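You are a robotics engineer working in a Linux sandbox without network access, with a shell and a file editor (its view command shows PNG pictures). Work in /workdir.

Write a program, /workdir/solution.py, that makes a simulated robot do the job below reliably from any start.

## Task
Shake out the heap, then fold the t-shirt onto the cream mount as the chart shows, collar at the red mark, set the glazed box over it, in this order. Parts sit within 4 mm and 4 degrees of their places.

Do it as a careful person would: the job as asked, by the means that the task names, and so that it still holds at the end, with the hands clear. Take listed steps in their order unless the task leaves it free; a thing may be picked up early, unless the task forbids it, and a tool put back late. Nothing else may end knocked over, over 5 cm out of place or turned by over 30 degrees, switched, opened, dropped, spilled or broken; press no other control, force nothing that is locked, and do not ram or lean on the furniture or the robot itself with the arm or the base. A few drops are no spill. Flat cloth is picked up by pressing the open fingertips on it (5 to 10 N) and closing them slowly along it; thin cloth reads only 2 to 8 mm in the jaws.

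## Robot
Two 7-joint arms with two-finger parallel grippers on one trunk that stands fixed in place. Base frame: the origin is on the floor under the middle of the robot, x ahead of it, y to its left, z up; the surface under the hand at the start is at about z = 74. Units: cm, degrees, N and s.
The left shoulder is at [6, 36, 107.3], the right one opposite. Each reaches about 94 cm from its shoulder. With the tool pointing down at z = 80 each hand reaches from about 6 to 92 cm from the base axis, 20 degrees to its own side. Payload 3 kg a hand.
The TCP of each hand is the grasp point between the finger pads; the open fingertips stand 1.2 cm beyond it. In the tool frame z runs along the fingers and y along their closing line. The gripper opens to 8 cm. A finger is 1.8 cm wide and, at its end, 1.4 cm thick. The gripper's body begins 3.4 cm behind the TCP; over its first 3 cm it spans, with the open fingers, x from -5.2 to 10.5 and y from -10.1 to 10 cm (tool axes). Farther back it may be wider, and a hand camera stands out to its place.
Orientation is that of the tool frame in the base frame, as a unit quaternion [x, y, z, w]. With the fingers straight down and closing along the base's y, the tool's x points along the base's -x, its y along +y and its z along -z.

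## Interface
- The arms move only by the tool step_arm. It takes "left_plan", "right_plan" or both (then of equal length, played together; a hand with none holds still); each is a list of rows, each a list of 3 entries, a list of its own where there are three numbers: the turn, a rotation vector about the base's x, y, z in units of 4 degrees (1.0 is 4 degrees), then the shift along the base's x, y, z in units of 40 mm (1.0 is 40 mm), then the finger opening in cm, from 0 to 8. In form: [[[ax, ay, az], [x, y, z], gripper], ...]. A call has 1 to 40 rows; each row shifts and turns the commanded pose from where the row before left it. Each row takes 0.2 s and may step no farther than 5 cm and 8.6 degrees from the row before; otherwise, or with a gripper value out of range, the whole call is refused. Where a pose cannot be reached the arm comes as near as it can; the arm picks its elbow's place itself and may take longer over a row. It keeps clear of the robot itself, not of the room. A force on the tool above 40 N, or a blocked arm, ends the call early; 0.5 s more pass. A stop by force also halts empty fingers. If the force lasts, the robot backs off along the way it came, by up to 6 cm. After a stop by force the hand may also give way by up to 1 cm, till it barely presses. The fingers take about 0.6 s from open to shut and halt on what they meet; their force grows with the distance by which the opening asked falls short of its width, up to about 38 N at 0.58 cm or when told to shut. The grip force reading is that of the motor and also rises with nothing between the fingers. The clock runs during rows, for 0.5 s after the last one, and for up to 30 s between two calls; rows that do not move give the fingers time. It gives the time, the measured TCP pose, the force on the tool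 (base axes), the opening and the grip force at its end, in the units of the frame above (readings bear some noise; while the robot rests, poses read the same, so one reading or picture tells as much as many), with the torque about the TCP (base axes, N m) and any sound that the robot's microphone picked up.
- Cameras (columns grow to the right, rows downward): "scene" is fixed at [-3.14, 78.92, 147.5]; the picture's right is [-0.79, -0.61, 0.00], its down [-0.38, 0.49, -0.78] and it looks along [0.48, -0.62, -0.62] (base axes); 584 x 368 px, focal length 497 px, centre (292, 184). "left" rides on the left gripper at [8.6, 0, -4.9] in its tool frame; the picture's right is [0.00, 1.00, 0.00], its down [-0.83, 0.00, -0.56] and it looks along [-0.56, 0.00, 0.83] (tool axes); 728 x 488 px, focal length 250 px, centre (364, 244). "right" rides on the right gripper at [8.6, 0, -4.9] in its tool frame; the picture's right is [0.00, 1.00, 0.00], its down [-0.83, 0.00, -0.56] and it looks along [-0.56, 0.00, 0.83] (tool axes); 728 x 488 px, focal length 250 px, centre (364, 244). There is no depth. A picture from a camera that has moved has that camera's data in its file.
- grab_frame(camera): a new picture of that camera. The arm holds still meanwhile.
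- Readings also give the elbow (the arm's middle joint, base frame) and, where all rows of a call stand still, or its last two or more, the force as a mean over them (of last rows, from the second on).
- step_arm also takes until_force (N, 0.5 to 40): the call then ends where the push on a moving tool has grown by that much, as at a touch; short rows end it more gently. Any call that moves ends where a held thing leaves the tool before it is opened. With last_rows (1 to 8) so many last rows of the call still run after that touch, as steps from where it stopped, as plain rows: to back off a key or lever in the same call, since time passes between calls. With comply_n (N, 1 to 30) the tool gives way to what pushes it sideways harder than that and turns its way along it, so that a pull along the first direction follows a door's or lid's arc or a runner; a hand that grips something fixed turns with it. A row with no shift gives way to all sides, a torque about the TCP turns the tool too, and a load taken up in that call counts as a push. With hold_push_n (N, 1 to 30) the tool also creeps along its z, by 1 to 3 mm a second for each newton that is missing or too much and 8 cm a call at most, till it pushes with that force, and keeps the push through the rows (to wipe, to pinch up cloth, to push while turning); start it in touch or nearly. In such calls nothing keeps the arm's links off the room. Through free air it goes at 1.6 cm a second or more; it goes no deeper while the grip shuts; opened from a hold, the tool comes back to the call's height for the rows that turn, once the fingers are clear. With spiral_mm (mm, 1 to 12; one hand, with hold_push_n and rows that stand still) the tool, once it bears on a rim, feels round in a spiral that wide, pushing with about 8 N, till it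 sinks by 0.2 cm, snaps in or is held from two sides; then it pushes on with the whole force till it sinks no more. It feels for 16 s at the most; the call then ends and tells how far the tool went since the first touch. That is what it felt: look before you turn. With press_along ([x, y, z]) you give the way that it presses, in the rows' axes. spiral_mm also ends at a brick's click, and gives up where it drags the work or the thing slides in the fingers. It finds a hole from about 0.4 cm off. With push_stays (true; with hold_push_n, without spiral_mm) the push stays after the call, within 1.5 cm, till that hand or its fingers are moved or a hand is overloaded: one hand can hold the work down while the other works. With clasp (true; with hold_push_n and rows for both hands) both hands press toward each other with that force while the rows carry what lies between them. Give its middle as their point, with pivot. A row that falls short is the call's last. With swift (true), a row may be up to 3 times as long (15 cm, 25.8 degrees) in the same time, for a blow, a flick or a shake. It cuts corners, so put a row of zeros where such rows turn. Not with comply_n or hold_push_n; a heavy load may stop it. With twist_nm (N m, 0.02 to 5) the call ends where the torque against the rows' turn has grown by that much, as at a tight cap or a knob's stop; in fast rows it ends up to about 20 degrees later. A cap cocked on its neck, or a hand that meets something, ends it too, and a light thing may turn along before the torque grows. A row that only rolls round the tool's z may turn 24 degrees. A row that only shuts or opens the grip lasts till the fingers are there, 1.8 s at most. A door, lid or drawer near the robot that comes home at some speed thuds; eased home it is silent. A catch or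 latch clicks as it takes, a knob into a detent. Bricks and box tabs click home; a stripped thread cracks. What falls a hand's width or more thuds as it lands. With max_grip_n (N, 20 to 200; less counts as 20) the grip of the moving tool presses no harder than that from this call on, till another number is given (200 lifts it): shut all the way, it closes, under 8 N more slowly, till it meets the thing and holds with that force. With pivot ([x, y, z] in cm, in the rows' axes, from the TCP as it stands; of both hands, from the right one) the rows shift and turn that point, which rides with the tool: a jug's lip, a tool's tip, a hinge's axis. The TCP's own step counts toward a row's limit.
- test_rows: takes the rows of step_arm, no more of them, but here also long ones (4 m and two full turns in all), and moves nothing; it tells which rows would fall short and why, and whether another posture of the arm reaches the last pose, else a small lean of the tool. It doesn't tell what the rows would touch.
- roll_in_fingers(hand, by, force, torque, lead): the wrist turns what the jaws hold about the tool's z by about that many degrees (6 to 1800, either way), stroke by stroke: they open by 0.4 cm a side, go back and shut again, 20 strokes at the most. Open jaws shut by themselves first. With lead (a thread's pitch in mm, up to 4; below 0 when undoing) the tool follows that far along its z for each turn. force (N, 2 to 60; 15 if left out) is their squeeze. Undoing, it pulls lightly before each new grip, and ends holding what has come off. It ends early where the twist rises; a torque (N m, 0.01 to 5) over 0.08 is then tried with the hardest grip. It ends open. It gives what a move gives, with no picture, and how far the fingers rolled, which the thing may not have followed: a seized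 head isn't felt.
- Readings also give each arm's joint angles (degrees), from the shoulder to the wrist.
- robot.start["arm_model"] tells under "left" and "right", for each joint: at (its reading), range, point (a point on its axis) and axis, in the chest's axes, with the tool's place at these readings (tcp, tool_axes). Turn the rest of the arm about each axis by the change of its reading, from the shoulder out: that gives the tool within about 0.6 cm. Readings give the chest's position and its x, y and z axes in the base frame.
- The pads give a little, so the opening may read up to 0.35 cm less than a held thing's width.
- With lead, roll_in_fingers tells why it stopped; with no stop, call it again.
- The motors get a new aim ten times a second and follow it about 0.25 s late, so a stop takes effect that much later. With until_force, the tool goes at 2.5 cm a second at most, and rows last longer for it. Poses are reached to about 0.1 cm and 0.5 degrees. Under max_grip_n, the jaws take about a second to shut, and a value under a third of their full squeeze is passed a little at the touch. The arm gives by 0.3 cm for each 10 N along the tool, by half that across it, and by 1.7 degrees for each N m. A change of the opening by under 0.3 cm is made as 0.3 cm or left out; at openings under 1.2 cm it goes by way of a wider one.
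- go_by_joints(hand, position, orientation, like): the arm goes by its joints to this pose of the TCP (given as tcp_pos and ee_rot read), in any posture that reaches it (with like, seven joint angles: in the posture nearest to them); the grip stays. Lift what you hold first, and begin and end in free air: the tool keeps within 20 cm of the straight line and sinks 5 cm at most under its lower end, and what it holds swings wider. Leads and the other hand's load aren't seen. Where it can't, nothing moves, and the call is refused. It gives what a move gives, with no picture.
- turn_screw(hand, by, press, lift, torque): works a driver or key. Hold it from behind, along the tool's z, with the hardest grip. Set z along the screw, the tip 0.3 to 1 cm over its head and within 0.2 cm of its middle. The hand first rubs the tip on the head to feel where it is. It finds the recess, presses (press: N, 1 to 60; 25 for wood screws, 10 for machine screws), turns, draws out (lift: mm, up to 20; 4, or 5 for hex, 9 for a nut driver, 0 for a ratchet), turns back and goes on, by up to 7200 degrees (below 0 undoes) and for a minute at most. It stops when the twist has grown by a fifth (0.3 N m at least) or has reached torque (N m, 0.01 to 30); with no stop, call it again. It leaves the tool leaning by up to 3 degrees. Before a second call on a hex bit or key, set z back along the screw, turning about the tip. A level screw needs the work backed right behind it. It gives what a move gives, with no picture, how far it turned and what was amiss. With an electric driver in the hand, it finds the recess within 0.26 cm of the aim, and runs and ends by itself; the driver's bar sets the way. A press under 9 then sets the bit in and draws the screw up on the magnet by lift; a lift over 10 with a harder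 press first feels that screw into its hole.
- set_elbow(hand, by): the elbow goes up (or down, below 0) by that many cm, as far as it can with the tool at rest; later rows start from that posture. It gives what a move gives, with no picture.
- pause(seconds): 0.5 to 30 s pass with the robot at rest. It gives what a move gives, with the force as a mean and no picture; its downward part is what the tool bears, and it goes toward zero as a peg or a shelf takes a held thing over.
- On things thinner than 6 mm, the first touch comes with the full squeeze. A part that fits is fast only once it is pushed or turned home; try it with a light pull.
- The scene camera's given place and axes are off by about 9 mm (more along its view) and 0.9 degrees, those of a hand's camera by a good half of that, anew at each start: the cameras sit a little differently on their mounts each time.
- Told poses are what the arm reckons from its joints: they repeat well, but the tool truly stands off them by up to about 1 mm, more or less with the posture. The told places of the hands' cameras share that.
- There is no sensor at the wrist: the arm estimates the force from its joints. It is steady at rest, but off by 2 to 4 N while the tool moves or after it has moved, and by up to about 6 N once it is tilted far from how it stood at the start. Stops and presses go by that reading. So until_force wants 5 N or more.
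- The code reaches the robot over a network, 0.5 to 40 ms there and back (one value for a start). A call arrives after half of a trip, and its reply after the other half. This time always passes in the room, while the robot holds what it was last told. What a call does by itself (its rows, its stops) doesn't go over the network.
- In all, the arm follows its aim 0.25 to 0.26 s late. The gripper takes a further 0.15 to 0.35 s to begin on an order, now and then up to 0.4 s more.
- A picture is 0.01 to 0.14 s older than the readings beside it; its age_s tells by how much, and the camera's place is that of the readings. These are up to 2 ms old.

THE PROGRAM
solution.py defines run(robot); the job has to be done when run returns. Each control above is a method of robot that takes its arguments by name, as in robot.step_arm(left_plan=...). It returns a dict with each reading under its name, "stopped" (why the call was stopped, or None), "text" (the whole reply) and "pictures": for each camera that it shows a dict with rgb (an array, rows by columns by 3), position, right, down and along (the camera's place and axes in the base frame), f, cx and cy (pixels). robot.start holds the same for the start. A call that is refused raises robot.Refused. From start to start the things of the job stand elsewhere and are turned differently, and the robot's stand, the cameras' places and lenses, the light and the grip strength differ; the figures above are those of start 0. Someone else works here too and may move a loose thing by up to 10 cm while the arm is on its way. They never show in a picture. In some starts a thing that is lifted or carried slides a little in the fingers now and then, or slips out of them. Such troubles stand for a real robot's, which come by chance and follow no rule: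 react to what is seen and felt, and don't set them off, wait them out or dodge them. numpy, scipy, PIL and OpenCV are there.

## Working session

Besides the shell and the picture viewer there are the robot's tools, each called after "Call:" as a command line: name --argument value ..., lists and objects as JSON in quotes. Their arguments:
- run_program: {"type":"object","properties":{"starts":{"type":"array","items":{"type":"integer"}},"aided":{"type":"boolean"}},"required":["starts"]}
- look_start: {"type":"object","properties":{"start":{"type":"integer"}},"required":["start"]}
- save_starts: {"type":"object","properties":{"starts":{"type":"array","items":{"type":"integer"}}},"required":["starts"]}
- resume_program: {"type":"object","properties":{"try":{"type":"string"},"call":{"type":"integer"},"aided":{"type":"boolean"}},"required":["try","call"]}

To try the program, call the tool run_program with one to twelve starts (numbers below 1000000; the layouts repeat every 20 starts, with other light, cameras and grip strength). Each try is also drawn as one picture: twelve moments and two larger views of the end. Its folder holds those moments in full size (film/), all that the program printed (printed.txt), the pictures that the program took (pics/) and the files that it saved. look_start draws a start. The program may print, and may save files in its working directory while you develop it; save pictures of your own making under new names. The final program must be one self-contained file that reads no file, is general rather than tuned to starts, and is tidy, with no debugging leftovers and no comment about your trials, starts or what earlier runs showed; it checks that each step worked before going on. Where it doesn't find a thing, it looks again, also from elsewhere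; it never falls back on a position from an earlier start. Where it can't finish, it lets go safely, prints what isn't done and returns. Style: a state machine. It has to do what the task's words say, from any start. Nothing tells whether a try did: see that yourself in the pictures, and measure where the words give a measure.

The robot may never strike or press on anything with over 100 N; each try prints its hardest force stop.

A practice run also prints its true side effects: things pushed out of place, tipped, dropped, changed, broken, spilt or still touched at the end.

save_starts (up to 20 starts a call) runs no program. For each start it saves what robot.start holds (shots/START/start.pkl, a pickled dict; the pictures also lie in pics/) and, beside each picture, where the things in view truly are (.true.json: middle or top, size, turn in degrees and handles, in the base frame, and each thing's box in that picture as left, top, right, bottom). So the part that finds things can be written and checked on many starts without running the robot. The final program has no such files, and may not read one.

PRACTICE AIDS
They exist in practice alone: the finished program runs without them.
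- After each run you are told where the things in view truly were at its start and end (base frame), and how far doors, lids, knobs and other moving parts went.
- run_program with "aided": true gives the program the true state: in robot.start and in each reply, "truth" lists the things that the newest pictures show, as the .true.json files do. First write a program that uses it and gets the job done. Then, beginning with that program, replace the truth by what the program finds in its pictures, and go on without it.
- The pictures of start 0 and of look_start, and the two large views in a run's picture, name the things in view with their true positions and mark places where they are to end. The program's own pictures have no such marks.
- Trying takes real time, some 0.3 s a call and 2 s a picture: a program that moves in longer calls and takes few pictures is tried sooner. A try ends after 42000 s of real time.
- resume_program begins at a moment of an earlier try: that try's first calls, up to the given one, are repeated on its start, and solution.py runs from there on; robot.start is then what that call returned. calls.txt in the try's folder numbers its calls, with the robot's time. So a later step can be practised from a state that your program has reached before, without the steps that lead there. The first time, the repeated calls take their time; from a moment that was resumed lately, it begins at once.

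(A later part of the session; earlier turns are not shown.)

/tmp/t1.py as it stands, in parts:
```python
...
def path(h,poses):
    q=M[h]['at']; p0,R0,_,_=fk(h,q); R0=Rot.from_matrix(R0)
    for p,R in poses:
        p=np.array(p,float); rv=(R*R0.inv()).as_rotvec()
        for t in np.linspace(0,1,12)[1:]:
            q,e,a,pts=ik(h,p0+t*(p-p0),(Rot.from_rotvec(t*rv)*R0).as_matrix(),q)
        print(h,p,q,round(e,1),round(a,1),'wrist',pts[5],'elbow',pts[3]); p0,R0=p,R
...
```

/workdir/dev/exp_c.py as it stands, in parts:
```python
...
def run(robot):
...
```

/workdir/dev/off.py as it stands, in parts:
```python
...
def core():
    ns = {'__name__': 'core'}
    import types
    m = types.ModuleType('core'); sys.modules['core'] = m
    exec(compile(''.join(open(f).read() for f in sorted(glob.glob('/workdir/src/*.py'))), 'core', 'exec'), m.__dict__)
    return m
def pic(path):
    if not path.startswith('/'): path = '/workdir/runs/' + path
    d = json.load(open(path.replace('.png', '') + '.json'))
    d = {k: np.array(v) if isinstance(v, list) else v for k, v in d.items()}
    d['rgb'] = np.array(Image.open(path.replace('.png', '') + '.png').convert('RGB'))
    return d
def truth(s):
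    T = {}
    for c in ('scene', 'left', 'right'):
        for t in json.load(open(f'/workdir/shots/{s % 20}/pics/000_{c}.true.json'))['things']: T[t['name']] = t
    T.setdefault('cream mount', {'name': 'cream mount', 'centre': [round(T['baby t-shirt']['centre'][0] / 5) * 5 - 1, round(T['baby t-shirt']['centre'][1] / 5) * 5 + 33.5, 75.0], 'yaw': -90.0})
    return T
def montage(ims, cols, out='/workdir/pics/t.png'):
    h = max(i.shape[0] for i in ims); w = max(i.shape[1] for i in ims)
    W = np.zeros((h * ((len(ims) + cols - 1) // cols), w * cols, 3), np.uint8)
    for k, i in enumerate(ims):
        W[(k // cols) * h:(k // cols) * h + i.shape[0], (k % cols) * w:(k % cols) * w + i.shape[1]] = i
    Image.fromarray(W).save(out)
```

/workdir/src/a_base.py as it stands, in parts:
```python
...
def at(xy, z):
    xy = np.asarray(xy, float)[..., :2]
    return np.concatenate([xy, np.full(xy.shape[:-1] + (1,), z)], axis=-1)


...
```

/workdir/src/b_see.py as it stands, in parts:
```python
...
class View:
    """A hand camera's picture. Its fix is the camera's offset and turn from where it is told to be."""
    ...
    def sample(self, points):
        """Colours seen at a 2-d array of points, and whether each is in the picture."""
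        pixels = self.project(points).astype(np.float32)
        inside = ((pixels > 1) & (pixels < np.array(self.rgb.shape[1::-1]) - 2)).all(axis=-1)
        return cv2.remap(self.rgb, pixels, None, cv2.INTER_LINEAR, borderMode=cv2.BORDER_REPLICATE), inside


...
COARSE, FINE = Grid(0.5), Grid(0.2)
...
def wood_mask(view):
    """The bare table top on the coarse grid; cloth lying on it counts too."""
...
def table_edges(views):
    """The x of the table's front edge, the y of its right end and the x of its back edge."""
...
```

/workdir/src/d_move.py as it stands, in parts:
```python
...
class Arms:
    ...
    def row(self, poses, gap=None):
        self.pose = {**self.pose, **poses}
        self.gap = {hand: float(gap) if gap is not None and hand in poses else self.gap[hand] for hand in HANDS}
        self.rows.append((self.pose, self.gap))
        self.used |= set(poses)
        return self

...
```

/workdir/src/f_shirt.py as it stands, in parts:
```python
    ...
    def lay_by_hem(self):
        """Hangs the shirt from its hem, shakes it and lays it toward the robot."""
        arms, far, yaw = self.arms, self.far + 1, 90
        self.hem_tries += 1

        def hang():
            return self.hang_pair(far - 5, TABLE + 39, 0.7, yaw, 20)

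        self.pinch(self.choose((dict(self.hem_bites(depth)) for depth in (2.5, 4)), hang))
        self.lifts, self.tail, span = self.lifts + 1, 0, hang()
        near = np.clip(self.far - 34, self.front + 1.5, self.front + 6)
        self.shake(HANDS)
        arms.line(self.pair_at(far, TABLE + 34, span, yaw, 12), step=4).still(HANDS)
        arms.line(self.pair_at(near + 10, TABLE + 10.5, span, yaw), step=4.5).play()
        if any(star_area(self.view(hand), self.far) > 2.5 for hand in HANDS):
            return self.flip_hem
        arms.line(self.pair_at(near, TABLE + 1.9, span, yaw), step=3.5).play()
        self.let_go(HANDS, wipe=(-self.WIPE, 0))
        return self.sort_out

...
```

```bash
cd /workdir; ls runs | tail -14; cat dev/lg.py dev/pick.py dev/m.py dev/see.py; cut -c1-330 runs/015_start122/log.txt | tail -32
```

```text
mock_start3
mock_start46
mock_start48
mock_start52
mock_start53
mock_start54
mock_start55
mock_start56
mock_start57
mock_start58
mock_start59
mock_start6
mock_start7
mock_start8
import sys,re
run,lo,hi=sys.argv[1],int(sys.argv[2]),int(sys.argv[3]); W=int(sys.argv[4]) if len(sys.argv)>4 else 330
n=0
for l in open(f'/workdir/runs/{run}/log.txt'):
    m=re.match(r'(\d+) ',l)
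    if m: n=int(m.group(1))
    if lo<=n<=hi and ' frame ' not in l:
        l=re.sub(r' M\[[^\]]*\]','',l); l=re.sub(r'(\d\.\d)\d+',r'\1',l).replace(', ',',').replace(" w="," w")
        print(l.strip()[:W])
#!/usr/bin/env python3
"""pick.py cols scale run:pic ... -> pics/t.png"""
import sys, glob, os
from PIL import Image, ImageDraw
cols, sc = int(sys.argv[1]), float(sys.argv[2])
fs = []
for a in sys.argv[3:]:
    r, ps = a.split(':')
    for p in ps.split(','):
        fs += sorted(glob.glob(f'/workdir/runs/{r}/pics/{p}*.png') + glob.glob(f'/workdir/runs/{r}/{p}*.jpg'))[:1]
w, h = int(728 * sc), int(488 * sc)
W = Image.new('RGB', (w * cols, h * ((len(fs) + cols - 1) // cols)))
for i, f in enumerate(fs):
    im = Image.open(f).convert('RGB')
    if f.endswith(('left.png', 'right.png')): im = im.rotate(180)
    k = min(w / im.width, h / im.height)
    im = im.resize((int(im.width * k), int(im.height * k)), Image.LANCZOS)
    ImageDraw.Draw(im).text((3, 3), f.split('/')[3] + ' ' + os.path.basename(f), fill=(255, 0, 255))
    W.paste(im, ((i % cols) * w, (i // cols) * h))
W.save('/workdir/pics/t.png')
#!/usr/bin/env python3
"""montage: m.py RUNPREFIX [cols] [scale] [filters...]"""
import sys, glob, os
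from PIL import Image, ImageDraw
d = sorted(glob.glob(f'/workdir/runs/{sys.argv[1]}*'))[-1]
cols = int(sys.argv[2]) if len(sys.argv) > 2 else 3
sc = float(sys.argv[3]) if len(sys.argv) > 3 else 0.7
fs = sorted(f for f in glob.glob(d + '/pics/*.png') if not os.path.basename(f).startswith('000'))
if len(sys.argv) > 4:
    a = sys.argv[4:]
    if ':' in a[0]:
        lo, hi = a[0].split(':'); fs = fs[int(lo) if lo else None:int(hi) if hi else None]
    else:
        fs = [f for f in sorted(glob.glob(d + '/pics/*.png') + glob.glob(d + '/*.png')+ glob.glob(d + '/*.jpg')) if any(k in os.path.basename(f) for k in a)]
w, h = int(728 * sc), int(488 * sc)
W = Image.new('RGB', (w * cols, h * ((len(fs) + cols - 1) // cols)))
for i, f in enumerate(fs):
    im = Image.open(f).convert('RGB')
    if 'left' in f or 'right' in f: im = im.rotate(180)
    k = min(w / im.width, h / im.height)
    im = im.resize((int(im.width * k), int(im.height * k)), Image.LANCZOS)
    ImageDraw.Draw(im).text((3, 3), os.path.basename(f), fill=(255, 0, 255))
    W.paste(im, ((i % cols) * w, (i // cols) * h))
W.save('/workdir/pics/t.png'); print(d, len(fs))
"""see.py run/pic ... : top-down views with the shape, hem and fit drawn"""
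import sys; sys.path.insert(0,'/workdir/dev')
from off import *
C=core()
def draw(path, far=None, z=74.4, folds={}):
    v=C.View(pic(path),np.zeros(6)); g=C.FINE
    s=int(path.split('start')[1].split('/')[0]); T=truth(s); m=T['cream mount']['centre']
    t=time.time(); S=C.Shape(v,z,far or m[0]+16); t1=time.time()
    col,ins=v.sample(C.at(g.points,z)); im=(col*ins[...,None]).clip(0,255).astype(np.uint8)
    K=2; im=cv2.resize(im,None,fx=K,fy=K)
    P=lambda p: tuple(np.round(((np.asarray(p)-g.origin)/g.cell+0.5)*K-0.5).astype(int)[::-1].tolist())
    for p in S.outline: cv2.circle(im,P(p),0,(255,0,255))
    h=S.hem(); t2=time.time()
    if h:
        for p,d in h[0]: cv2.arrowedLine(im,P(p),P(p+3*C.heading(d)),(255,0,0),2)
    fr,short,mis=C.fit_shirt(S,folds)
    if max(mis)<3:
        pts=[(short,12.3),(29,12.3),(33,4.2),(32,0),(33,-4.2),(29,-12.3),(short,-12.3)]
        cv2.polylines(im,[np.array([P(fr.world(p)) for p in pts])],True,(0,0,255),1)
    print(path,'area %.0f star %.1f whole %d hem %s fit yaw %.1f short %.1f mis %s t %.2f %.2f %.2f'%(S.area,S.star,S.whole,h and round(C.norm(h[0][0][0]-h[0][1][0]),1),fr.yaw,short,np.round(mis,1),t1-t,t2-t1,time.time()-t2))
    r0,c0=P((m[0]-27,S.centre[1]-24))[::-1]; c0=max(c0,0)
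    out=np.ascontiguousarray(im[r0:r0+460,c0:c0+480][::-1,::-1]); out=cv2.resize(out,None,fx=.8,fy=.8,interpolation=cv2.INTER_AREA)
    cv2.putText(out,path.replace('/pics',''),(3,12),0,0.4,(255,255,255)); return out
if __name__=='__main__':
    ims=[]
    for a in sys.argv[2:]:
        r,ps=a.split(':')
        for p in ps.split(','): ims.append(draw(sorted(glob.glob(f'/workdir/runs/{r}/pics/{p}*.png'))[0].replace('/workdir/runs/','').replace('.png','')))
    montage(ims,int(sys.argv[1]))
7 frame left [{'centre': [49.9, 31.0, 77.2], 'corners': [[41.6, 26.5, 75.0], [54.4, 20.9, 74.4], [58.4, 35.2, 75.2], [42.6, 37.3, 74.6]], 'top_z': 84.7, 'own_corners': [[54.8, 34.3, 74.2], [50.7, 33.4, 74.2], [41.9, 36.5, 74.5], [53.1, 22.3, 74.1]], 'lies_open': 0.24, 'neck': [41.6, 26.5, 75.0]}, {'centre': [42.8, -3.1, 77.5], '
8 t=10.9 w=22 n=7 ['swift'] l [51.56, 70.77, 98.81] F[-0.2, -0.4, -1.8] M[0.04, 0.04, -0.13] g8.00/0 J[-18, 20, -18, 103, -7, 76, -32] E-2 
9 frame left [{'centre': [49.9, 31.0, 77.2], 'corners': [[41.6, 26.5, 75.0], [54.4, 20.9, 74.4], [58.4, 35.2, 75.2], [42.6, 37.3, 74.6]], 'top_z': 84.7, 'own_corners': [[54.8, 34.3, 74.2], [50.7, 33.4, 74.2], [41.9, 36.5, 74.5], [53.1, 22.3, 74.1]], 'lies_open': 0.24, 'neck': [41.6, 26.5, 75.0]}, {'centre': [42.8, -3.1, 77.5], '
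10 t=12.0 w=25 n=2 [] r [51.13, -8.02, 110.25] F[-0.5, -0.5, -0.7] M[0.13, 0.03, -0.24] g8.00/0 J[33, 8, -6, 101, 11, 90, 26] E-0 
11 frame right [{'centre': [49.9, 31.0, 77.2], 'corners': [[41.6, 26.5, 75.0], [54.4, 20.9, 74.4], [58.4, 35.2, 75.2], [42.6, 37.3, 74.6]], 'top_z': 84.7, 'own_corners': [[54.8, 34.3, 74.2], [50.7, 33.4, 74.2], [41.9, 36.5, 74.5], [53.1, 22.3, 74.1]], 'lies_open': 0.24, 'neck': [41.6, 26.5, 75.0]}, {'centre': [42.8, -3.1, 77.5],
12 t=15.3 w=31 n=12 ['swift'] r [38.93, -8.17, 104.24] F[0.1, 1.9, -0.5] M[0.07, 0.06, 0.07] g8.00/0 J[48, -24, -3, 151, -30, 43, -104] E0 
13 frame right [{'centre': [49.9, 31.0, 77.2], 'corners': [[41.6, 26.5, 75.0], [54.4, 20.9, 74.4], [58.4, 35.2, 75.2], [42.6, 37.3, 74.6]], 'top_z': 84.7, 'own_corners': [[54.8, 34.3, 74.2], [50.7, 33.4, 74.2], [41.9, 36.5, 74.5], [53.1, 22.3, 74.1]], 'lies_open': 0.24, 'neck': [41.6, 26.5, 75.0]}, {'centre': [42.8, -3.1, 77.5],
14 t=17.2 w=36 n=7 ['swift'] r [48.56, 2.99, 98.14] F[-1.1, -0.1, -0.7] M[0.04, -0.08, 0.06] g8.00/0 J[44, 20, 3, 103, -15, 75, -32] E1 
15 frame right [{'centre': [49.9, 31.0, 77.2], 'corners': [[41.6, 26.5, 75.0], [54.4, 20.9, 74.4], [58.4, 35.2, 75.2], [42.6, 37.3, 74.6]], 'top_z': 84.7, 'own_corners': [[54.8, 34.3, 74.2], [50.7, 33.4, 74.2], [41.9, 36.5, 74.5], [53.1, 22.3, 74.1]], 'lies_open': 0.24, 'neck': [41.6, 26.5, 75.0]}, {'centre': [42.8, -3.1, 77.5],
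16 t=19.2 w=41 n=7 ['swift'] r [46.13, 3.77, 104.24] F[-0.1, 0.2, -1.9] M[-0.04, 0.13, -0.14] g8.00/0 J[42, 14, -2, 102, 15, 81, 35] E-0 
17 frame right [{'centre': [49.9, 31.0, 77.2], 'corners': [[41.6, 26.5, 75.0], [54.4, 20.9, 74.4], [58.4, 35.2, 75.2], [42.6, 37.3, 74.6]], 'top_z': 84.7, 'own_corners': [[54.8, 34.3, 74.2], [50.7, 33.4, 74.2], [41.9, 36.5, 74.5], [53.1, 22.3, 74.1]], 'lies_open': 0.24, 'neck': [41.6, 26.5, 75.0]}, {'centre': [42.8, -3.1, 77.5],
STATE park_box
18 t=20.5 w=44 n=3 [] r [48.97, -3.2, 104.33] F[0.4, 0.7, -0.8] M[-0.09, 0.16, -0.21] g8.00/0 J[38, 11, -5, 106, 13, 82, 29] E-0 
19 frame right [{'centre': [49.9, 31.0, 77.2], 'corners': [[41.6, 26.5, 75.0], [54.4, 20.9, 74.4], [58.4, 35.2, 75.2], [42.6, 37.3, 74.6]], 'top_z': 84.7, 'own_corners': [[54.8, 34.3, 74.2], [50.7, 33.4, 74.2], [41.9, 36.5, 74.5], [53.1, 22.3, 74.1]], 'lies_open': 0.24, 'neck': [41.6, 26.5, 75.0]}, {'centre': [42.8, -3.1, 77.5],
20 t=22.5 w=49 n=6 ['swift'] r [45.19, 8.37, 86.1] F[-0.1, 1.1, -1.7] M[-0.09, 0.04, 0.02] g4.00/0 J[45, 33, -3, 103, 27, 64, 38] E-1 
21 frame right [{'centre': [49.9, 31.0, 77.2], 'corners': [[41.6, 26.5, 75.0], [54.4, 20.9, 74.4], [58.4, 35.2, 75.2], [42.6, 37.3, 74.6]], 'top_z': 84.7, 'own_corners': [[54.8, 34.3, 74.2], [50.7, 33.4, 74.2], [41.9, 36.5, 74.5], [53.1, 22.3, 74.1]], 'lies_open': 0.24, 'neck': [41.6, 26.5, 75.0]}, {'centre': [42.8, -3.1, 77.5],
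22 t=23.7 w=52 n=3 ['swift'] r [45.17, 8.31, 84.21] F[0.5, 0.1, 0.3] M[0.07, 0.15, -0.1] g4.00/0 J[60, 27, -11, 118, 9, 35, 54] E-3 
23 t=26.3 w=58 n=7 [] r [45.21, 8.25, 81.19] F[-0.1, -0.3, 2.8] M[-0.19, 0.04, -0.03] g1.18/30 J[59, 31, -10, 117, 10, 32, 54] E-3 
24 t=31.4 w=72 n=23 [] r [50.03, -21.14, 81.5] F[2.0, 1.1, 1.5] M[0.25, 0.19, 0.02] g1.20/30 J[35, 17, -14, 144, 13, 20, 9] E-3 
25 t=33.9 w=80 n=3 [] r [50.04, -21.25, 86.26] F[-1.1, 1.1, -1.3] M[0.03, -0.15, -0.04] g3.50/0 J[37, 9, -18, 145, 7, 26, 13] E-2 
STATE park_box
26 t=35.5 w=83 n=5 ['swift'] r [56.05, -32.99, 104.25] F[-0.6, 1.5, -0.1] M[-0.1, 0.0, -0.21] g8.00/0 J[26, 8, -24, 111, 4, 84, 0] E-1 ['heard: thud, thud']
27 frame right [{'centre': [49.9, 31.0, 77.2], 'corners': [[41.6, 26.5, 75.0], [54.4, 20.9, 74.4], [58.4, 35.2, 75.2], [42.6, 37.3, 74.6]], 'top_z': 84.7, 'own_corners': [[54.8, 34.3, 74.2], [50.7, 33.4, 74.2], [41.9, 36.5, 74.5], [53.1, 22.3, 74.1]], 'lies_open': 0.24, 'neck': [41.6, 26.5, 75.0]}, {'centre': [18.0, -100.2, 3.5]
28 t=37.0 w=88 n=3 ['swift'] r [60.14, -20.89, 104.16] F[-0.8, 0.5, -0.7] M[0.06, -0.13, -0.21] g8.00/0 J[30, 18, -18, 97, 10, 88, 9] E-2 
29 frame right [{'centre': [49.9, 31.0, 77.2], 'corners': [[41.6, 26.5, 75.0], [54.4, 20.9, 74.4], [58.4, 35.2, 75.2], [42.6, 37.3, 74.6]], 'top_z': 84.7, 'own_corners': [[54.8, 34.3, 74.2], [50.7, 33.4, 74.2], [41.9, 36.5, 74.5], [53.1, 22.3, 74.1]], 'lies_open': 0.24, 'neck': [41.6, 26.5, 75.0]}, {'centre': [18.0, -100.2, 3.5]
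30 t=39.0 w=94 n=5 ['swift'] r [60.18, -45.07, 104.29] F[-0.7, 1.5, -0.3] M[-0.02, -0.08, -0.18] g8.00/0 J[18, 17, -29, 100, 4, 87, -13] E-3 
31 frame right [{'centre': [49.9, 31.0, 77.2], 'corners': [[41.6, 26.5, 75.0], [54.4, 20.9, 74.4], [58.4, 35.2, 75.2], [42.6, 37.3, 74.6]], 'top_z': 84.7, 'own_corners': [[54.8, 34.3, 74.2], [50.7, 33.4, 74.2], [41.9, 36.5, 74.5], [53.1, 22.3, 74.1]], 'lies_open': 0.24, 'neck': [41.6, 26.5, 75.0]}, {'centre': [18.0, -100.2, 3.5]
32 t=40.8 w=99 n=4 ['swift'] r [48.11, -32.99, 104.22] F[-0.5, 0.9, 0.3] M[0.01, -0.15, -0.18] g8.00/0 J[27, -7, -23, 128, -1, 80, 5] E1 
33 frame right [{'centre': [49.9, 31.0, 77.2], 'corners': [[41.6, 26.5, 75.0], [54.4, 20.9, 74.4], [58.4, 35.2, 75.2], [42.6, 37.3, 74.6]], 'top_z': 84.7, 'own_corners': [[54.8, 34.3, 74.2], [50.7, 33.4, 74.2], [41.9, 36.5, 74.5], [53.1, 22.3, 74.1]], 'lies_open': 0.24, 'neck': [41.6, 26.5, 75.0]}, {'centre': [18.0, -100.2, 3.5]
TROUBLE the box is not to be seen l [51.6, 70.8, 98.8, 0.1, 21.9, 0.2] F[-0.9, 0.3, -0.3] g8.00/0 | r [48.1, -33.0, 104.2, -0.2, 21.8, -0.0] F[-0.5, 0.9, 0.3] g8.00/0
34 frame left [{'centre': [49.9, 31.0, 77.2], 'corners': [[41.6, 26.5, 75.0], [54.4, 20.9, 74.4], [58.4, 35.2, 75.2], [42.6, 37.3, 74.6]], 'top_z': 84.7, 'own_corners': [[54.8, 34.3, 74.2], [50.7, 33.4, 74.2], [41.9, 36.5, 74.5], [53.1, 22.3, 74.1]], 'lies_open': 0.24, 'neck': [41.6, 26.5, 75.0]}, {'centre': [18.0, -100.2, 3.5],
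35 frame right [{'centre': [49.9, 31.0, 77.2], 'corners': [[41.6, 26.5, 75.0], [54.4, 20.9, 74.4], [58.4, 35.2, 75.2], [42.6, 37.3, 74.6]], 'top_z': 84.7, 'own_corners': [[54.8, 34.3, 74.2], [50.7, 33.4, 74.2], [41.9, 36.5, 74.5], [53.1, 22.3, 74.1]], 'lies_open': 0.24, 'neck': [41.6, 26.5, 75.0]}, {'centre': [18.0, -100.2, 3.5]
```

View /workdir/runs/015_start122/film.png

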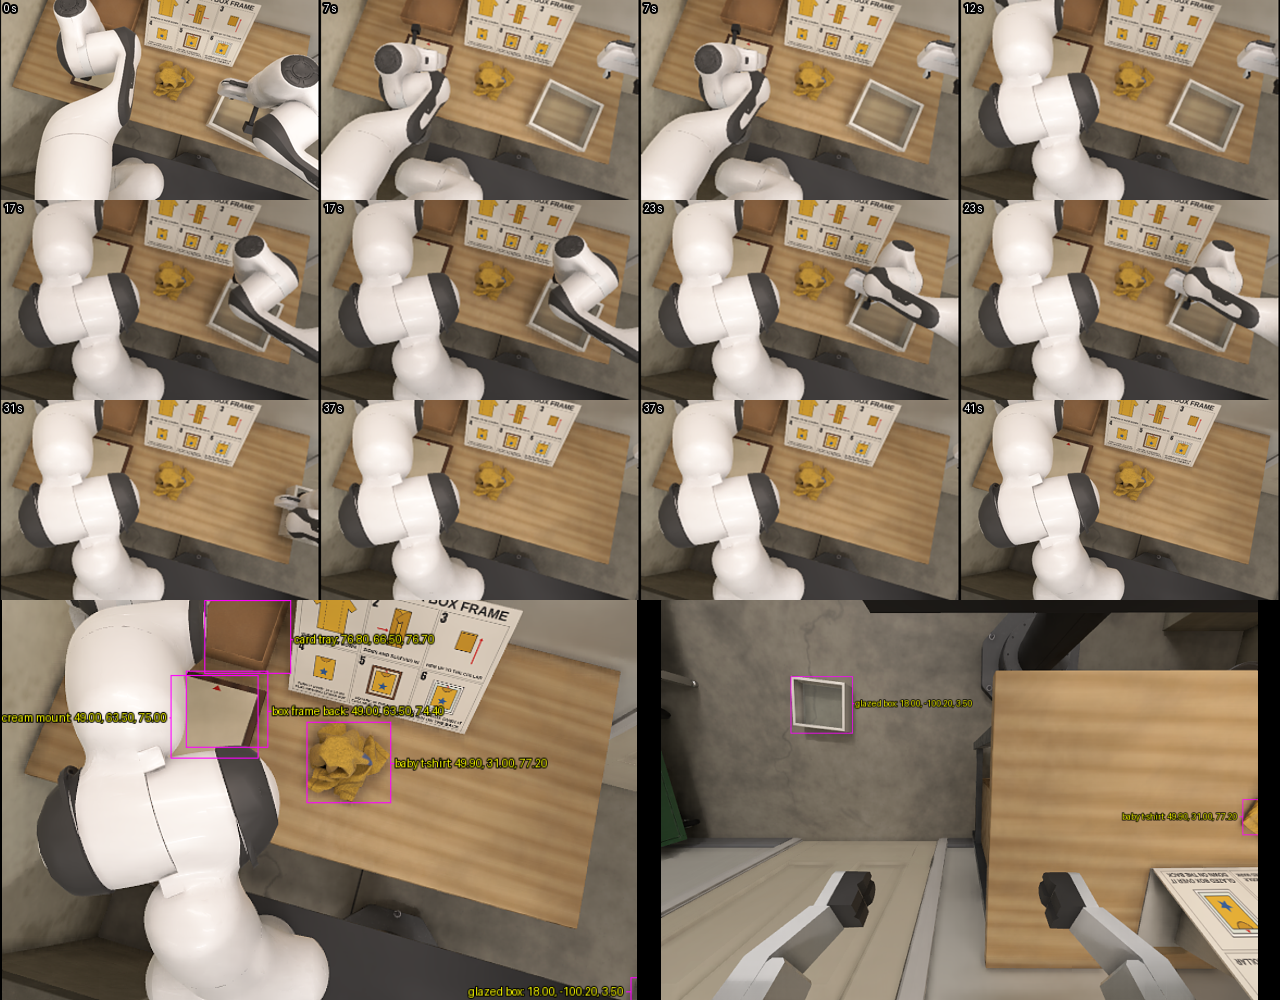

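```bash
cd /workdir; cat dev/off.py; cat > /tmp/e.py <<'E'
import sys; sys.path.insert(0,'/workdir/dev')
from off import *
C=core()
vs=[C.View(pic('015_start122/pics/%03d_right'%n),np.zeros(6)) for n in (11,13,15,17)]
print(C.table_edges(vs))
ims=[]
for v in vs:
    col,ins=v.sample(C.at(C.COARSE.points,74)); im=(col*ins[...,None]).clip(0,255).astype(np.uint8)
    ims.append(im[::-1,::-1]); ims.append(np.repeat(C.wood_mask(v)[::-1,::-1,None]*255,3,2).astype(np.uint8))
montage([np.ascontiguousarray(i) for i in ims],4)
E
python3 /tmp/e.py
```

```text
"""offline helpers"""
import sys, json, glob, os, time
import numpy as np, cv2
from PIL import Image
def core():
    ns = {'__name__': 'core'}
    import types
    m = types.ModuleType('core'); sys.modules['core'] = m
    exec(compile(''.join(open(f).read() for f in sorted(glob.glob('/workdir/src/*.py'))), 'core', 'exec'), m.__dict__)
    return m
def pic(path):
    if not path.startswith('/'): path = '/workdir/runs/' + path
    d = json.load(open(path.replace('.png', '') + '.json'))
    d = {k: np.array(v) if isinstance(v, list) else v for k, v in d.items()}
    d['rgb'] = np.array(Image.open(path.replace('.png', '') + '.png').convert('RGB'))
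    return d
def truth(s):
    T = {}
    for c in ('scene', 'left', 'right'):
        for t in json.load(open(f'/workdir/shots/{s % 20}/pics/000_{c}.true.json'))['things']: T[t['name']] = t
    T.setdefault('cream mount', {'name': 'cream mount', 'centre': [round(T['baby t-shirt']['centre'][0] / 5) * 5 - 1, round(T['baby t-shirt']['centre'][1] / 5) * 5 + 33.5, 75.0], 'yaw': -90.0})
    return T
def montage(ims, cols, out='/workdir/pics/t.png'):
    h = max(i.shape[0] for i in ims); w = max(i.shape[1] for i in ims)
    W = np.zeros((h * ((len(ims) + cols - 1) // cols), w * cols, 3), np.uint8)
    for k, i in enumerate(ims):
        W[(k // cols) * h:(k // cols) * h + i.shape[0], (k % cols) * w:(k % cols) * w + i.shape[1]] = i
    Image.fromarray(W).save(out)Traceback (most recent call last):
  File "/tmp/e.py", line 4, in <module>
    vs=[C.View(pic('015_start122/pics/%03d_right'%n),np.zeros(6)) for n in (11,13,15,17)]
               ~~~^^^^^^^^^^^^^^^^^^^^^^^^^^^^^^^^^^
  File "/workdir/dev/off.py", line 13, in pic
    d = json.load(open(path.replace('.png', '') + '.json'))
                  ~~~~^^^^^^^^^^^^^^^^^^^^^^^^^^^^^^^^^^^^
FileNotFoundError: [Errno 2] No such file or directory: '/workdir/runs/015_start122/pics/011_right.json'
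```

View /workdir/pics/t.png

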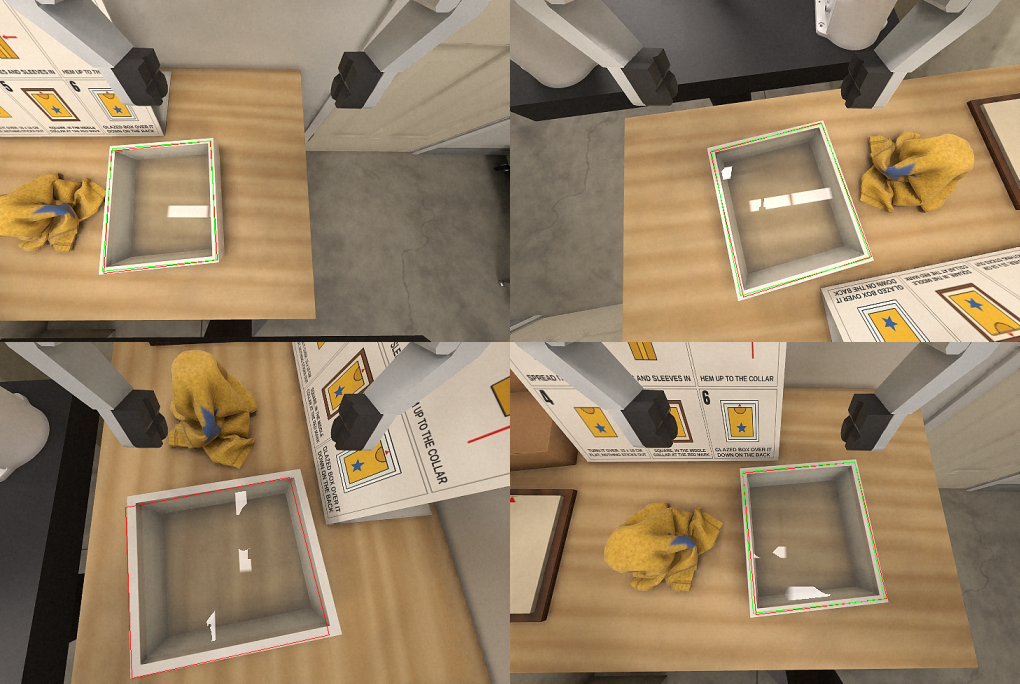

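```bash
cd /workdir; ls runs/015_start122/pics | grep png | tr '\n' ' '; ls runs/015_start120/pics | grep png | tr '\n' ' '; head -20 runs/015_start122/calls.txt | cut -c1-150
```

```text
000_left.png 000_right.png 000_scene.png 003_left.png 006_left.png 008_left.png 010_left.png 013_right.png 015_right.png 018_right.png 020_right.png 022_right.png 025_right.png 032_right.png 035_right.png 037_right.png 039_right.png 040_left.png 041_right.png 000_left.png 000_right.png 000_scene.png 003_left.png 006_left.png 008_left.png 010_left.png 013_right.png 015_right.png 018_right.png 020_right.png 022_right.png 025_right.png 032_right.png 035_right.png 042_right.png 045_right.png 047_left.png 052_left.png 054_left.png 055_scene.png 057_left.png 061_right.png 071_left.png 072_right.png 074_left.png 075_right.png 076_scene.png 078_left.png 079_right.png 083_right.png 096_left.png 097_right.png 100_left.png 101_right.png 102_scene.png 104_left.png 105_right.png 109_right.png 121_left.png 122_right.png 124_left.png 125_right.png 126_scene.png 128_left.png 129_right.png 132_right.png 145_left.png 146_right.png 148_left.png 149_right.png 150_scene.png 152_left.png 153_right.png 155_left.png 156_right.png 160_right.png 172_left.png 173_right.png 175_left.png 176_right.png 177_scene.png 179_left.png 180_right.png 182_left.png 183_right.png 186_right.png 191_right.png 193_right.png 194_scene.png 196_right.png 199_right.png 207_left.png 208_right.png 210_left.png 211_right.png 212_scene.png 214_left.png 215_right.png 218_right.png 230_left.png 231_right.png 233_left.png 234_right.png 235_scene.png 237_left.png 238_right.png 241_right.png 252_left.png 253_right.png 255_left.png 256_right.png 257_scene.png 259_left.png 260_right.png 1 2.0 s step_arm
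2 3.7 s step_arm
3 3.8 s grab_frame
4 7.0 s step_arm
5 7.0 s grab_frame
6 8.9 s step_arm
7 8.9 s grab_frame
8 10.9 s step_arm
9 10.9 s grab_frame
10 12.0 s step_arm
11 12.1 s grab_frame
12 15.3 s step_arm
13 15.3 s grab_frame
14 17.2 s step_arm
15 17.3 s grab_frame
16 19.2 s step_arm
17 19.2 s grab_frame
18 20.5 s step_arm
19 20.6 s grab_frame
20 22.5 s step_arm
```

```bash
cd /workdir; cat >> dev/off.py <<'E'
import re
def frames(run):
    """call number -> picture path (without .png)"""
    calls = [int(l.split()[0]) for l in open(f'/workdir/runs/{run}/log.txt') if re.match(r'\d+ frame', l)]
    fs = sorted(f for f in glob.glob(f'/workdir/runs/{run}/pics/*.png') if not os.path.basename(f).startswith('000'))
    return {c: f[:-4] for c, f in zip(calls, fs)}
def logtruth(run, call):
    for l in open(f'/workdir/runs/{run}/log.txt'):
        if l.startswith(f'{call} frame'):
            return eval(l.split(' ', 3)[3])
def shirt(run, call):
    return next((t for t in logtruth(run, call) or [] if 'own_corners' in t), None)
def states(run):
    """[(state, first call, last call, trouble)]"""
    out, n = [], 0
    for l in open(f'/workdir/runs/{run}/log.txt'):
        m = re.match(r'(\d+) ', l)
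        if m:
            n = int(m.group(1))
            if out: out[-1][2] = n
        elif l.startswith('STATE'): out.append([l.split()[1], n + 1, n, ''])
        elif l.startswith('TROUBLE'): out[-1][3] = l[8:40]
    return out
E
cat > dev/c.py <<'E'
"""c.py cols scale run:call,call ... -> pics/t.png (pictures by call number)"""
import sys; sys.path.insert(0,'/workdir/dev')
from off import *
from PIL import ImageDraw
cols, sc = int(sys.argv[1]), float(sys.argv[2]); ims=[]
for a in sys.argv[3:]:
    r, ps = a.split(':'); r=os.path.basename(sorted(glob.glob(f'/workdir/runs/*{r}'))[-1]); F=frames(r); cs=[]
    for p in ps.split(','):
        lo,_,hi=p.partition('-'); cs+=[c for c in F if int(lo)<=c<=int(hi or lo)]
    for c in cs:
        im=Image.open(F[c]+'.png').convert('RGB')
        if 'scene' not in F[c]: im=im.rotate(180)
        w,h=int(728*sc),int(488*sc); k=min(w/im.width,h/im.height); im=im.resize((int(im.width*k),int(im.height*k)),Image.LANCZOS)
        ImageDraw.Draw(im).text((3,3),f'{r[-3:]} #{c} {F[c].split("_")[-1]}',fill=(255,0,255)); ims.append(np.array(im))
montage(ims,cols)
E
sed -i "s/(11,13,15,17)/(13,15,18,20)/" /tmp/e.py; python3 /tmp/e.py
```

```text
(np.float64(20.0), np.float64(-45.0), np.float64(77.5))
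```

View /workdir/pics/t.png

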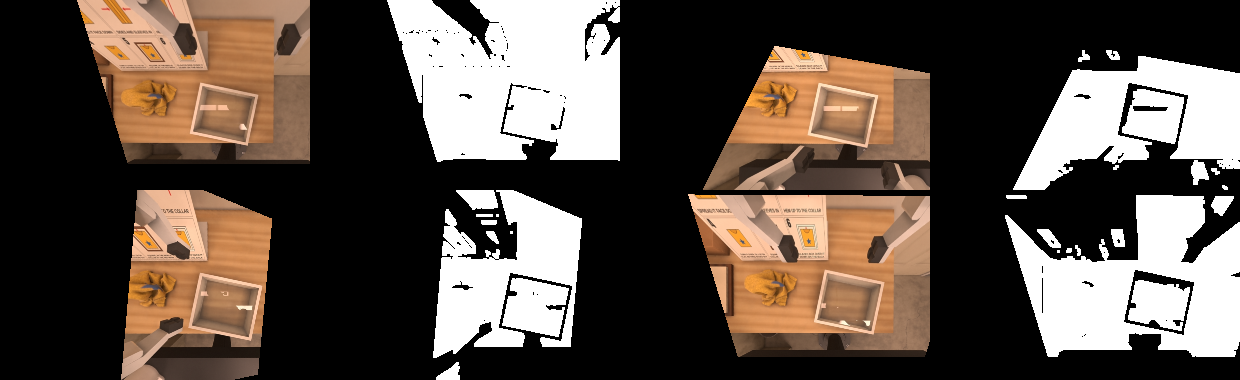

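```bash
cd /workdir; python3 - <<'E'
import sys; sys.path.insert(0,'dev')
from off import *
for s in (127,):
    r=f'015_start{s}'; F=frames(r)
    for st in states(r): print(st, [(c,F[c].split('_')[-1][0]) for c in F if st[1]<=c<=st[2]])
E
python3 dev/c.py 4 0.45 015_start127:159-241
```

```text
['survey', 1, 17, ''] [(3, 'l'), (5, 'l'), (7, 'l'), (9, 'l'), (11, 'r'), (13, 'r'), (15, 'r'), (17, 'r')]
['park_box', 18, 25, ''] [(19, 'r'), (21, 'r')]
['park_box', 26, 33, ''] [(27, 'r'), (29, 'r')]
['park_box', 34, 37, ''] [(35, 'r'), (37, 'r')]
['sort_out', 38, 39, ''] [(39, 'l')]
['shake_out', 40, 49, ''] [(43, 'l'), (45, 'l'), (46, 's'), (48, 'l')]
['sort_out', 50, 51, ''] [(51, 'r')]
['shake_out', 52, 61, ''] [(55, 'l'), (57, 'l'), (58, 's'), (60, 'l')]
['sort_out', 62, 63, ''] [(63, 'r')]
['spread', 64, 79, ''] [(70, 'l'), (71, 'r'), (73, 'l'), (74, 'r'), (75, 's'), (77, 'l'), (78, 'r')]
['sort_out', 80, 81, ''] [(81, 'r')]
['shake_out', 82, 94, ''] [(88, 'r'), (90, 'r'), (91, 's'), (93, 'r')]
['sort_out', 95, 96, ''] [(96, 'r')]
['spread', 97, 112, ''] [(103, 'l'), (104, 'r'), (106, 'l'), (107, 'r'), (108, 's'), (110, 'l'), (111, 'r')]
['sort_out', 113, 114, ''] [(114, 'r')]
['spread', 115, 133, ''] [(124, 'l'), (125, 'r'), (127, 'l'), (128, 'r'), (129, 's'), (131, 'l'), (132, 'r')]
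['sort_out', 134, 135, ''] [(135, 'r')]
['lay_by_hem', 136, 157, ''] [(145, 'l'), (146, 'r'), (148, 'l'), (149, 'r'), (150, 's'), (152, 'l'), (153, 'r'), (155, 'l'), (156, 'r')]
['sort_out', 158, 159, ''] [(159, 'r')]
['fold_sides', 160, 178, ''] [(161, 'r'), (169, 'l'), (170, 'r'), (173, 'l'), (174, 'r'), (176, 'l'), (177, 'r')]
['fold_sides', 179, 198, ''] [(180, 'r'), (189, 'r'), (190, 'l'), (193, 'r'), (194, 'l'), (196, 'l'), (197, 'r')]
['fold_sides', 199, 200, ''] [(200, 'r')]
['fold_hem', 201, 218, ''] [(209, 'l'), (210, 'r'), (213, 'l'), (214, 'r'), (216, 'l'), (217, 'r')]
['turn_over', 219, 234, ''] [(220, 'r'), (225, 'l'), (228, 'l'), (230, 's'), (231, 'l'), (233, 'l')]
['centre_shirt', 235, 239, ''] [(236, 'l')]
['centre_shirt', 240, 241, ''] [(241, 'l')]
['fetch_box', 242, 249, ''] [(243, 'r'), (245, 'r')]
['set_box', 250, 264, ''] [(252, 'l'), (254, 'l'), (256, 'l')]
['check_box', 265, 270, ''] [(266, 'l'), (268, 'l'), (270, 'l')]
```

View /workdir/pics/t.png

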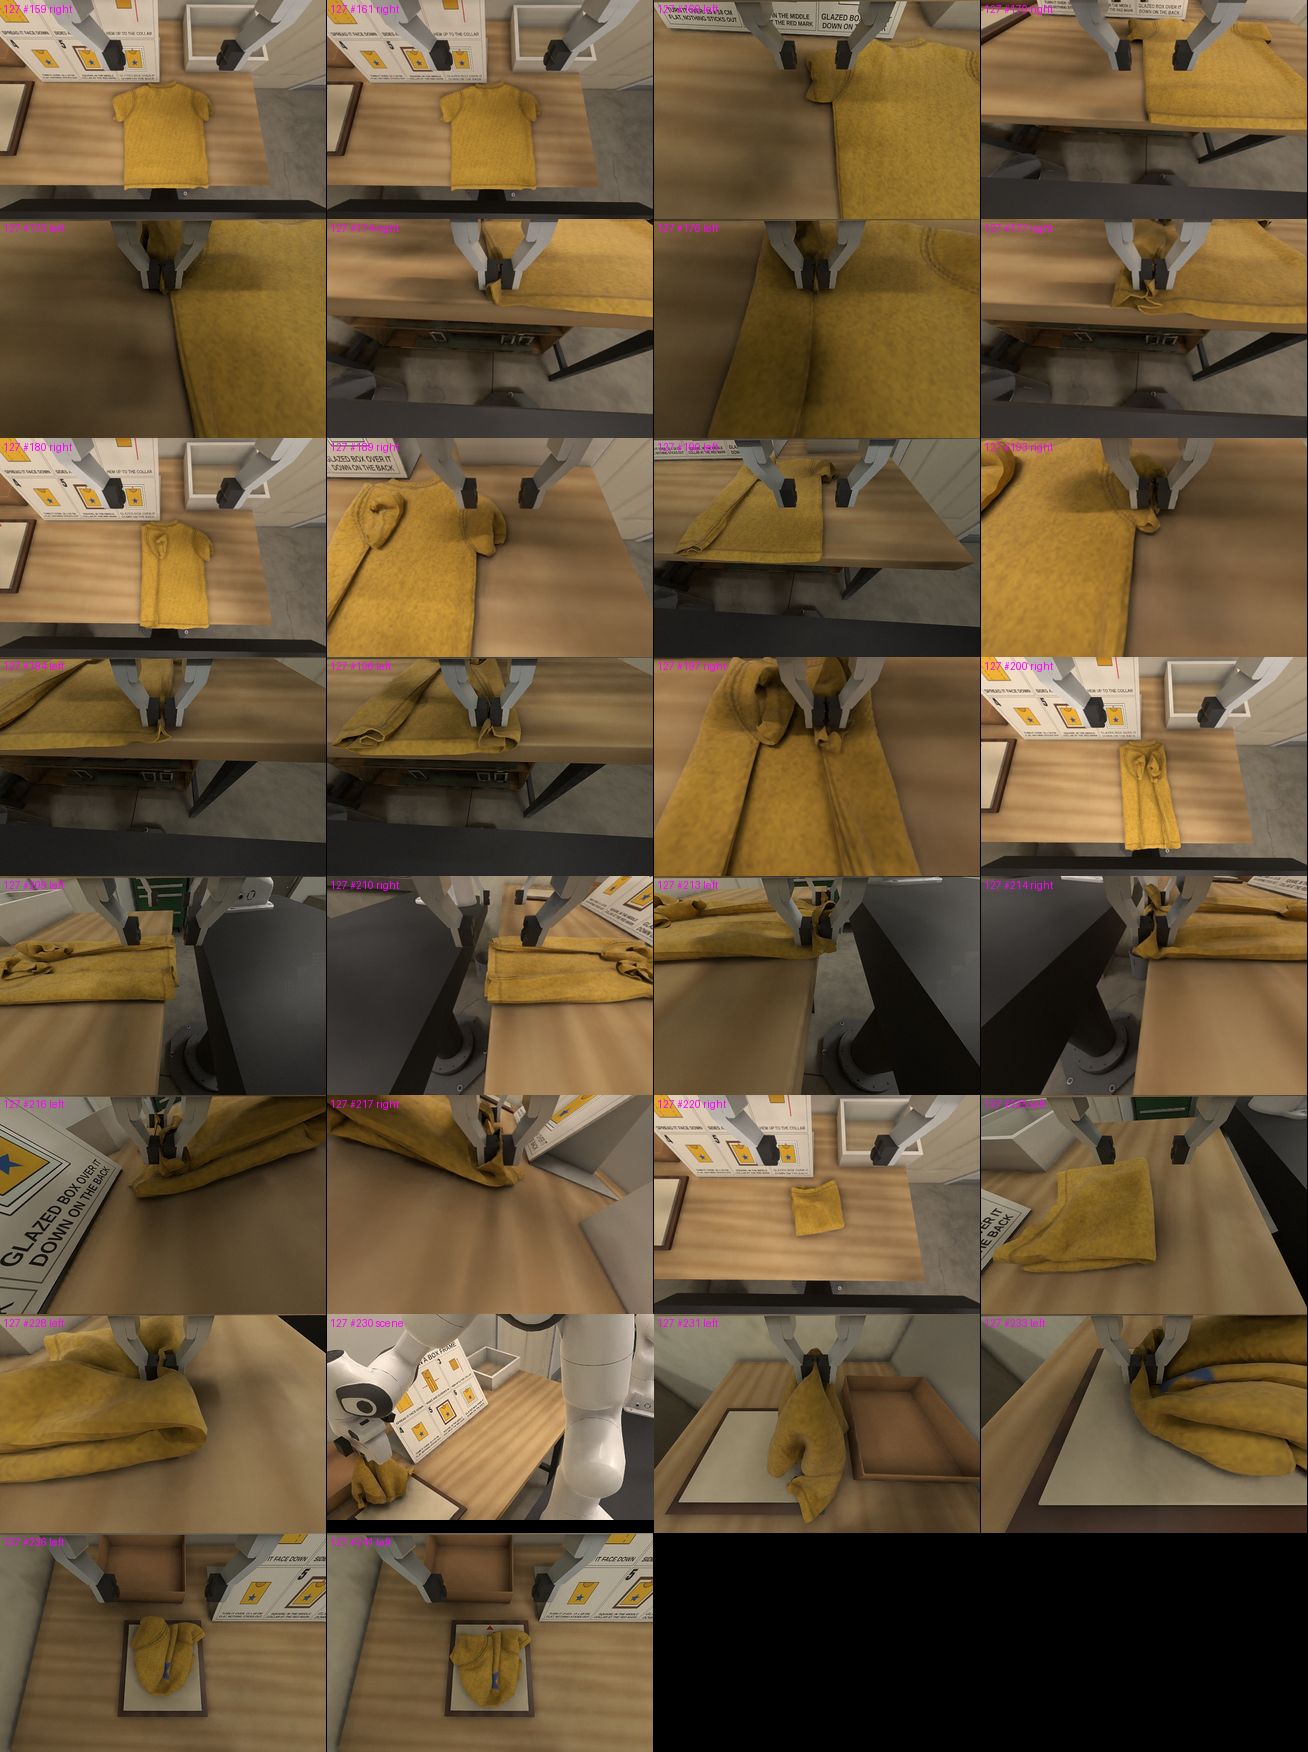

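```bash
cd /workdir; cat > dev/seq.py <<'E'
"""seq.py RUN... : top-down crops of every overhead look, one row per run, with true corners"""
import sys; sys.path.insert(0,'/workdir/dev')
from off import *
C=core()
def crop(run,c,label,px=3.0,z=74.6):
    F=frames(run); v=C.View(pic(F[c]),np.zeros(6)); s=int(run.split('start')[1]); m=truth(s)['cream mount']['centre']; t=shirt(run,c)
    cy=t['centre'][1] if t else 0
    x1,y1=m[0]+19,cy+25
    g=np.moveaxis(np.indices((int(46*px),int(50*px))),0,-1)/px; P=np.array([x1,y1])-g
    col,ins=v.sample(C.at(P,z)); im=np.ascontiguousarray((col*ins[...,None]).clip(0,255).astype(np.uint8))
    if t:
        for p,k in zip(t['own_corners']+[t['neck']],[(255,0,0),(255,0,0),(0,0,255),(0,0,255),(0,255,0)]):
            cv2.circle(im,(int((y1-p[1])*px),int((x1-p[0])*px)),2,k,-1)
    cv2.putText(im,label,(2,10),0,0.36,(255,255,255)); return im
if __name__=='__main__':
    px=float(os.environ.get('PX',3)); cols=int(os.environ.get('COLS',10)); ims=[]
    for r in sys.argv[1:]:
        r=os.path.basename(sorted(glob.glob(f'/workdir/runs/*{r}'))[-1]); S=states(r); F=frames(r); prev=r[-3:]; row=[]
        for st in S:
            cs=[c for c in F if st[1]<=c<=st[2]]
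            if st[0]=='sort_out' and cs: row.append(crop(r,cs[-1],f'{prev} #{cs[-1]}',px))
            elif st[0]=='flip_hem' and cs: row.append(crop(r,cs[-1],f'flip #{cs[-1]}',px))
            if st[0] not in ('sort_out','survey','park_box'): prev=st[0][:7]+('!' if st[3] else '')
        ims+=row+[np.zeros_like(row[0])]*(-len(row)%cols)
    montage(ims,cols)
E
COLS=10 python3 dev/seq.py 015_start120 015_start121 015_start123 015_start124 015_start125
```

```text
(no output)
```

View /workdir/pics/t.png

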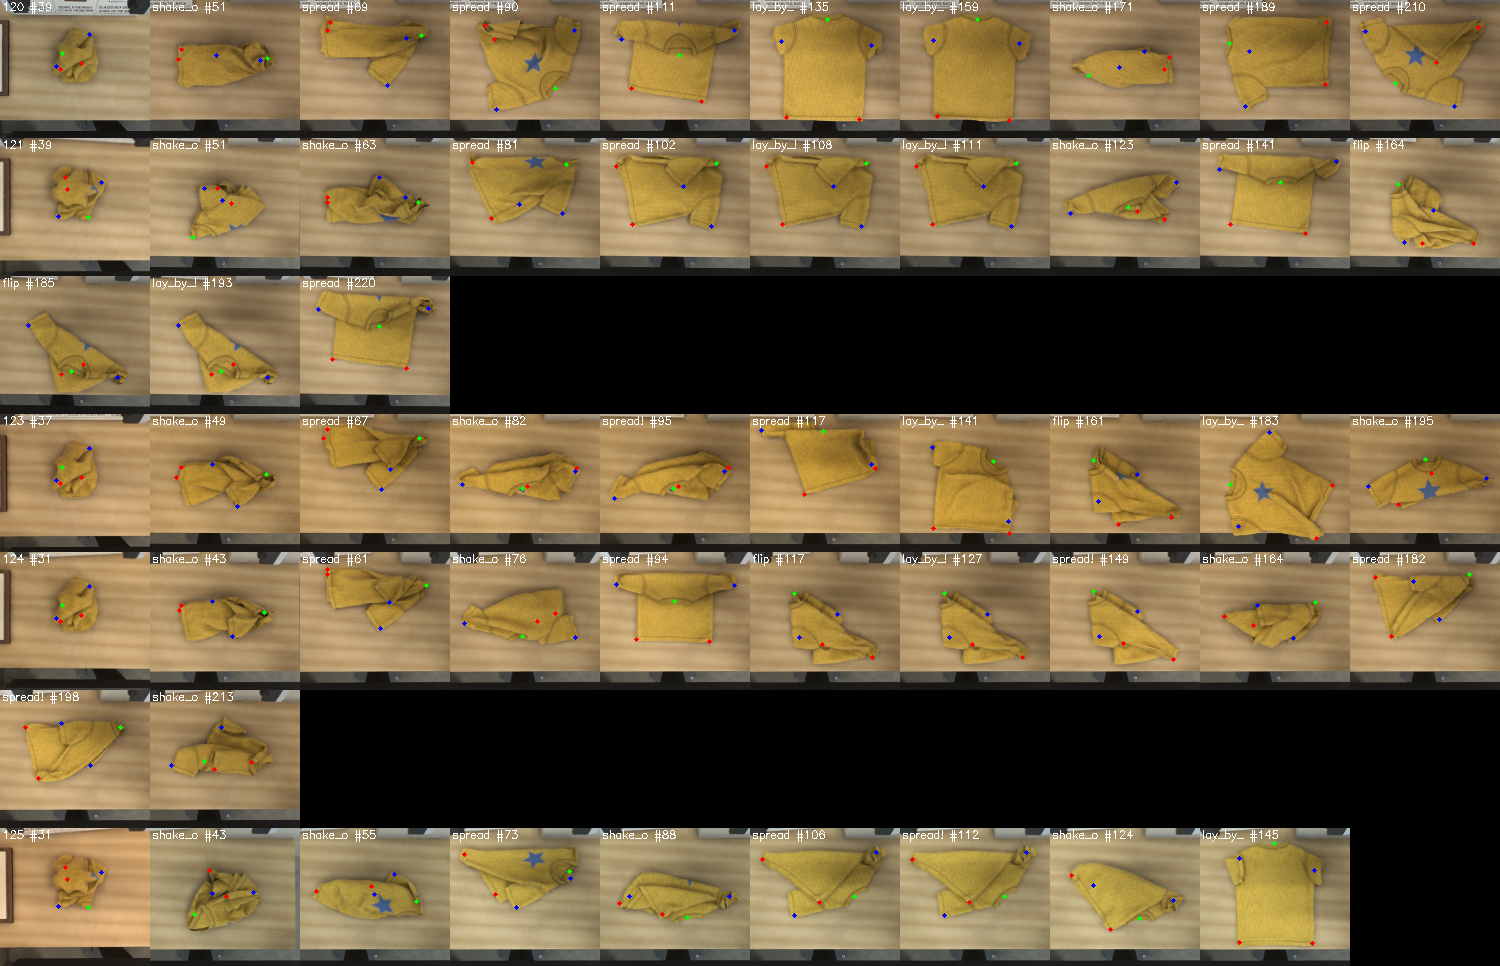

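```bash
cd /workdir; COLS=11 python3 dev/seq.py 015_start126 015_start127 015_start128 015_start133 015_start136 015_start139
```

```text
(no output)
```

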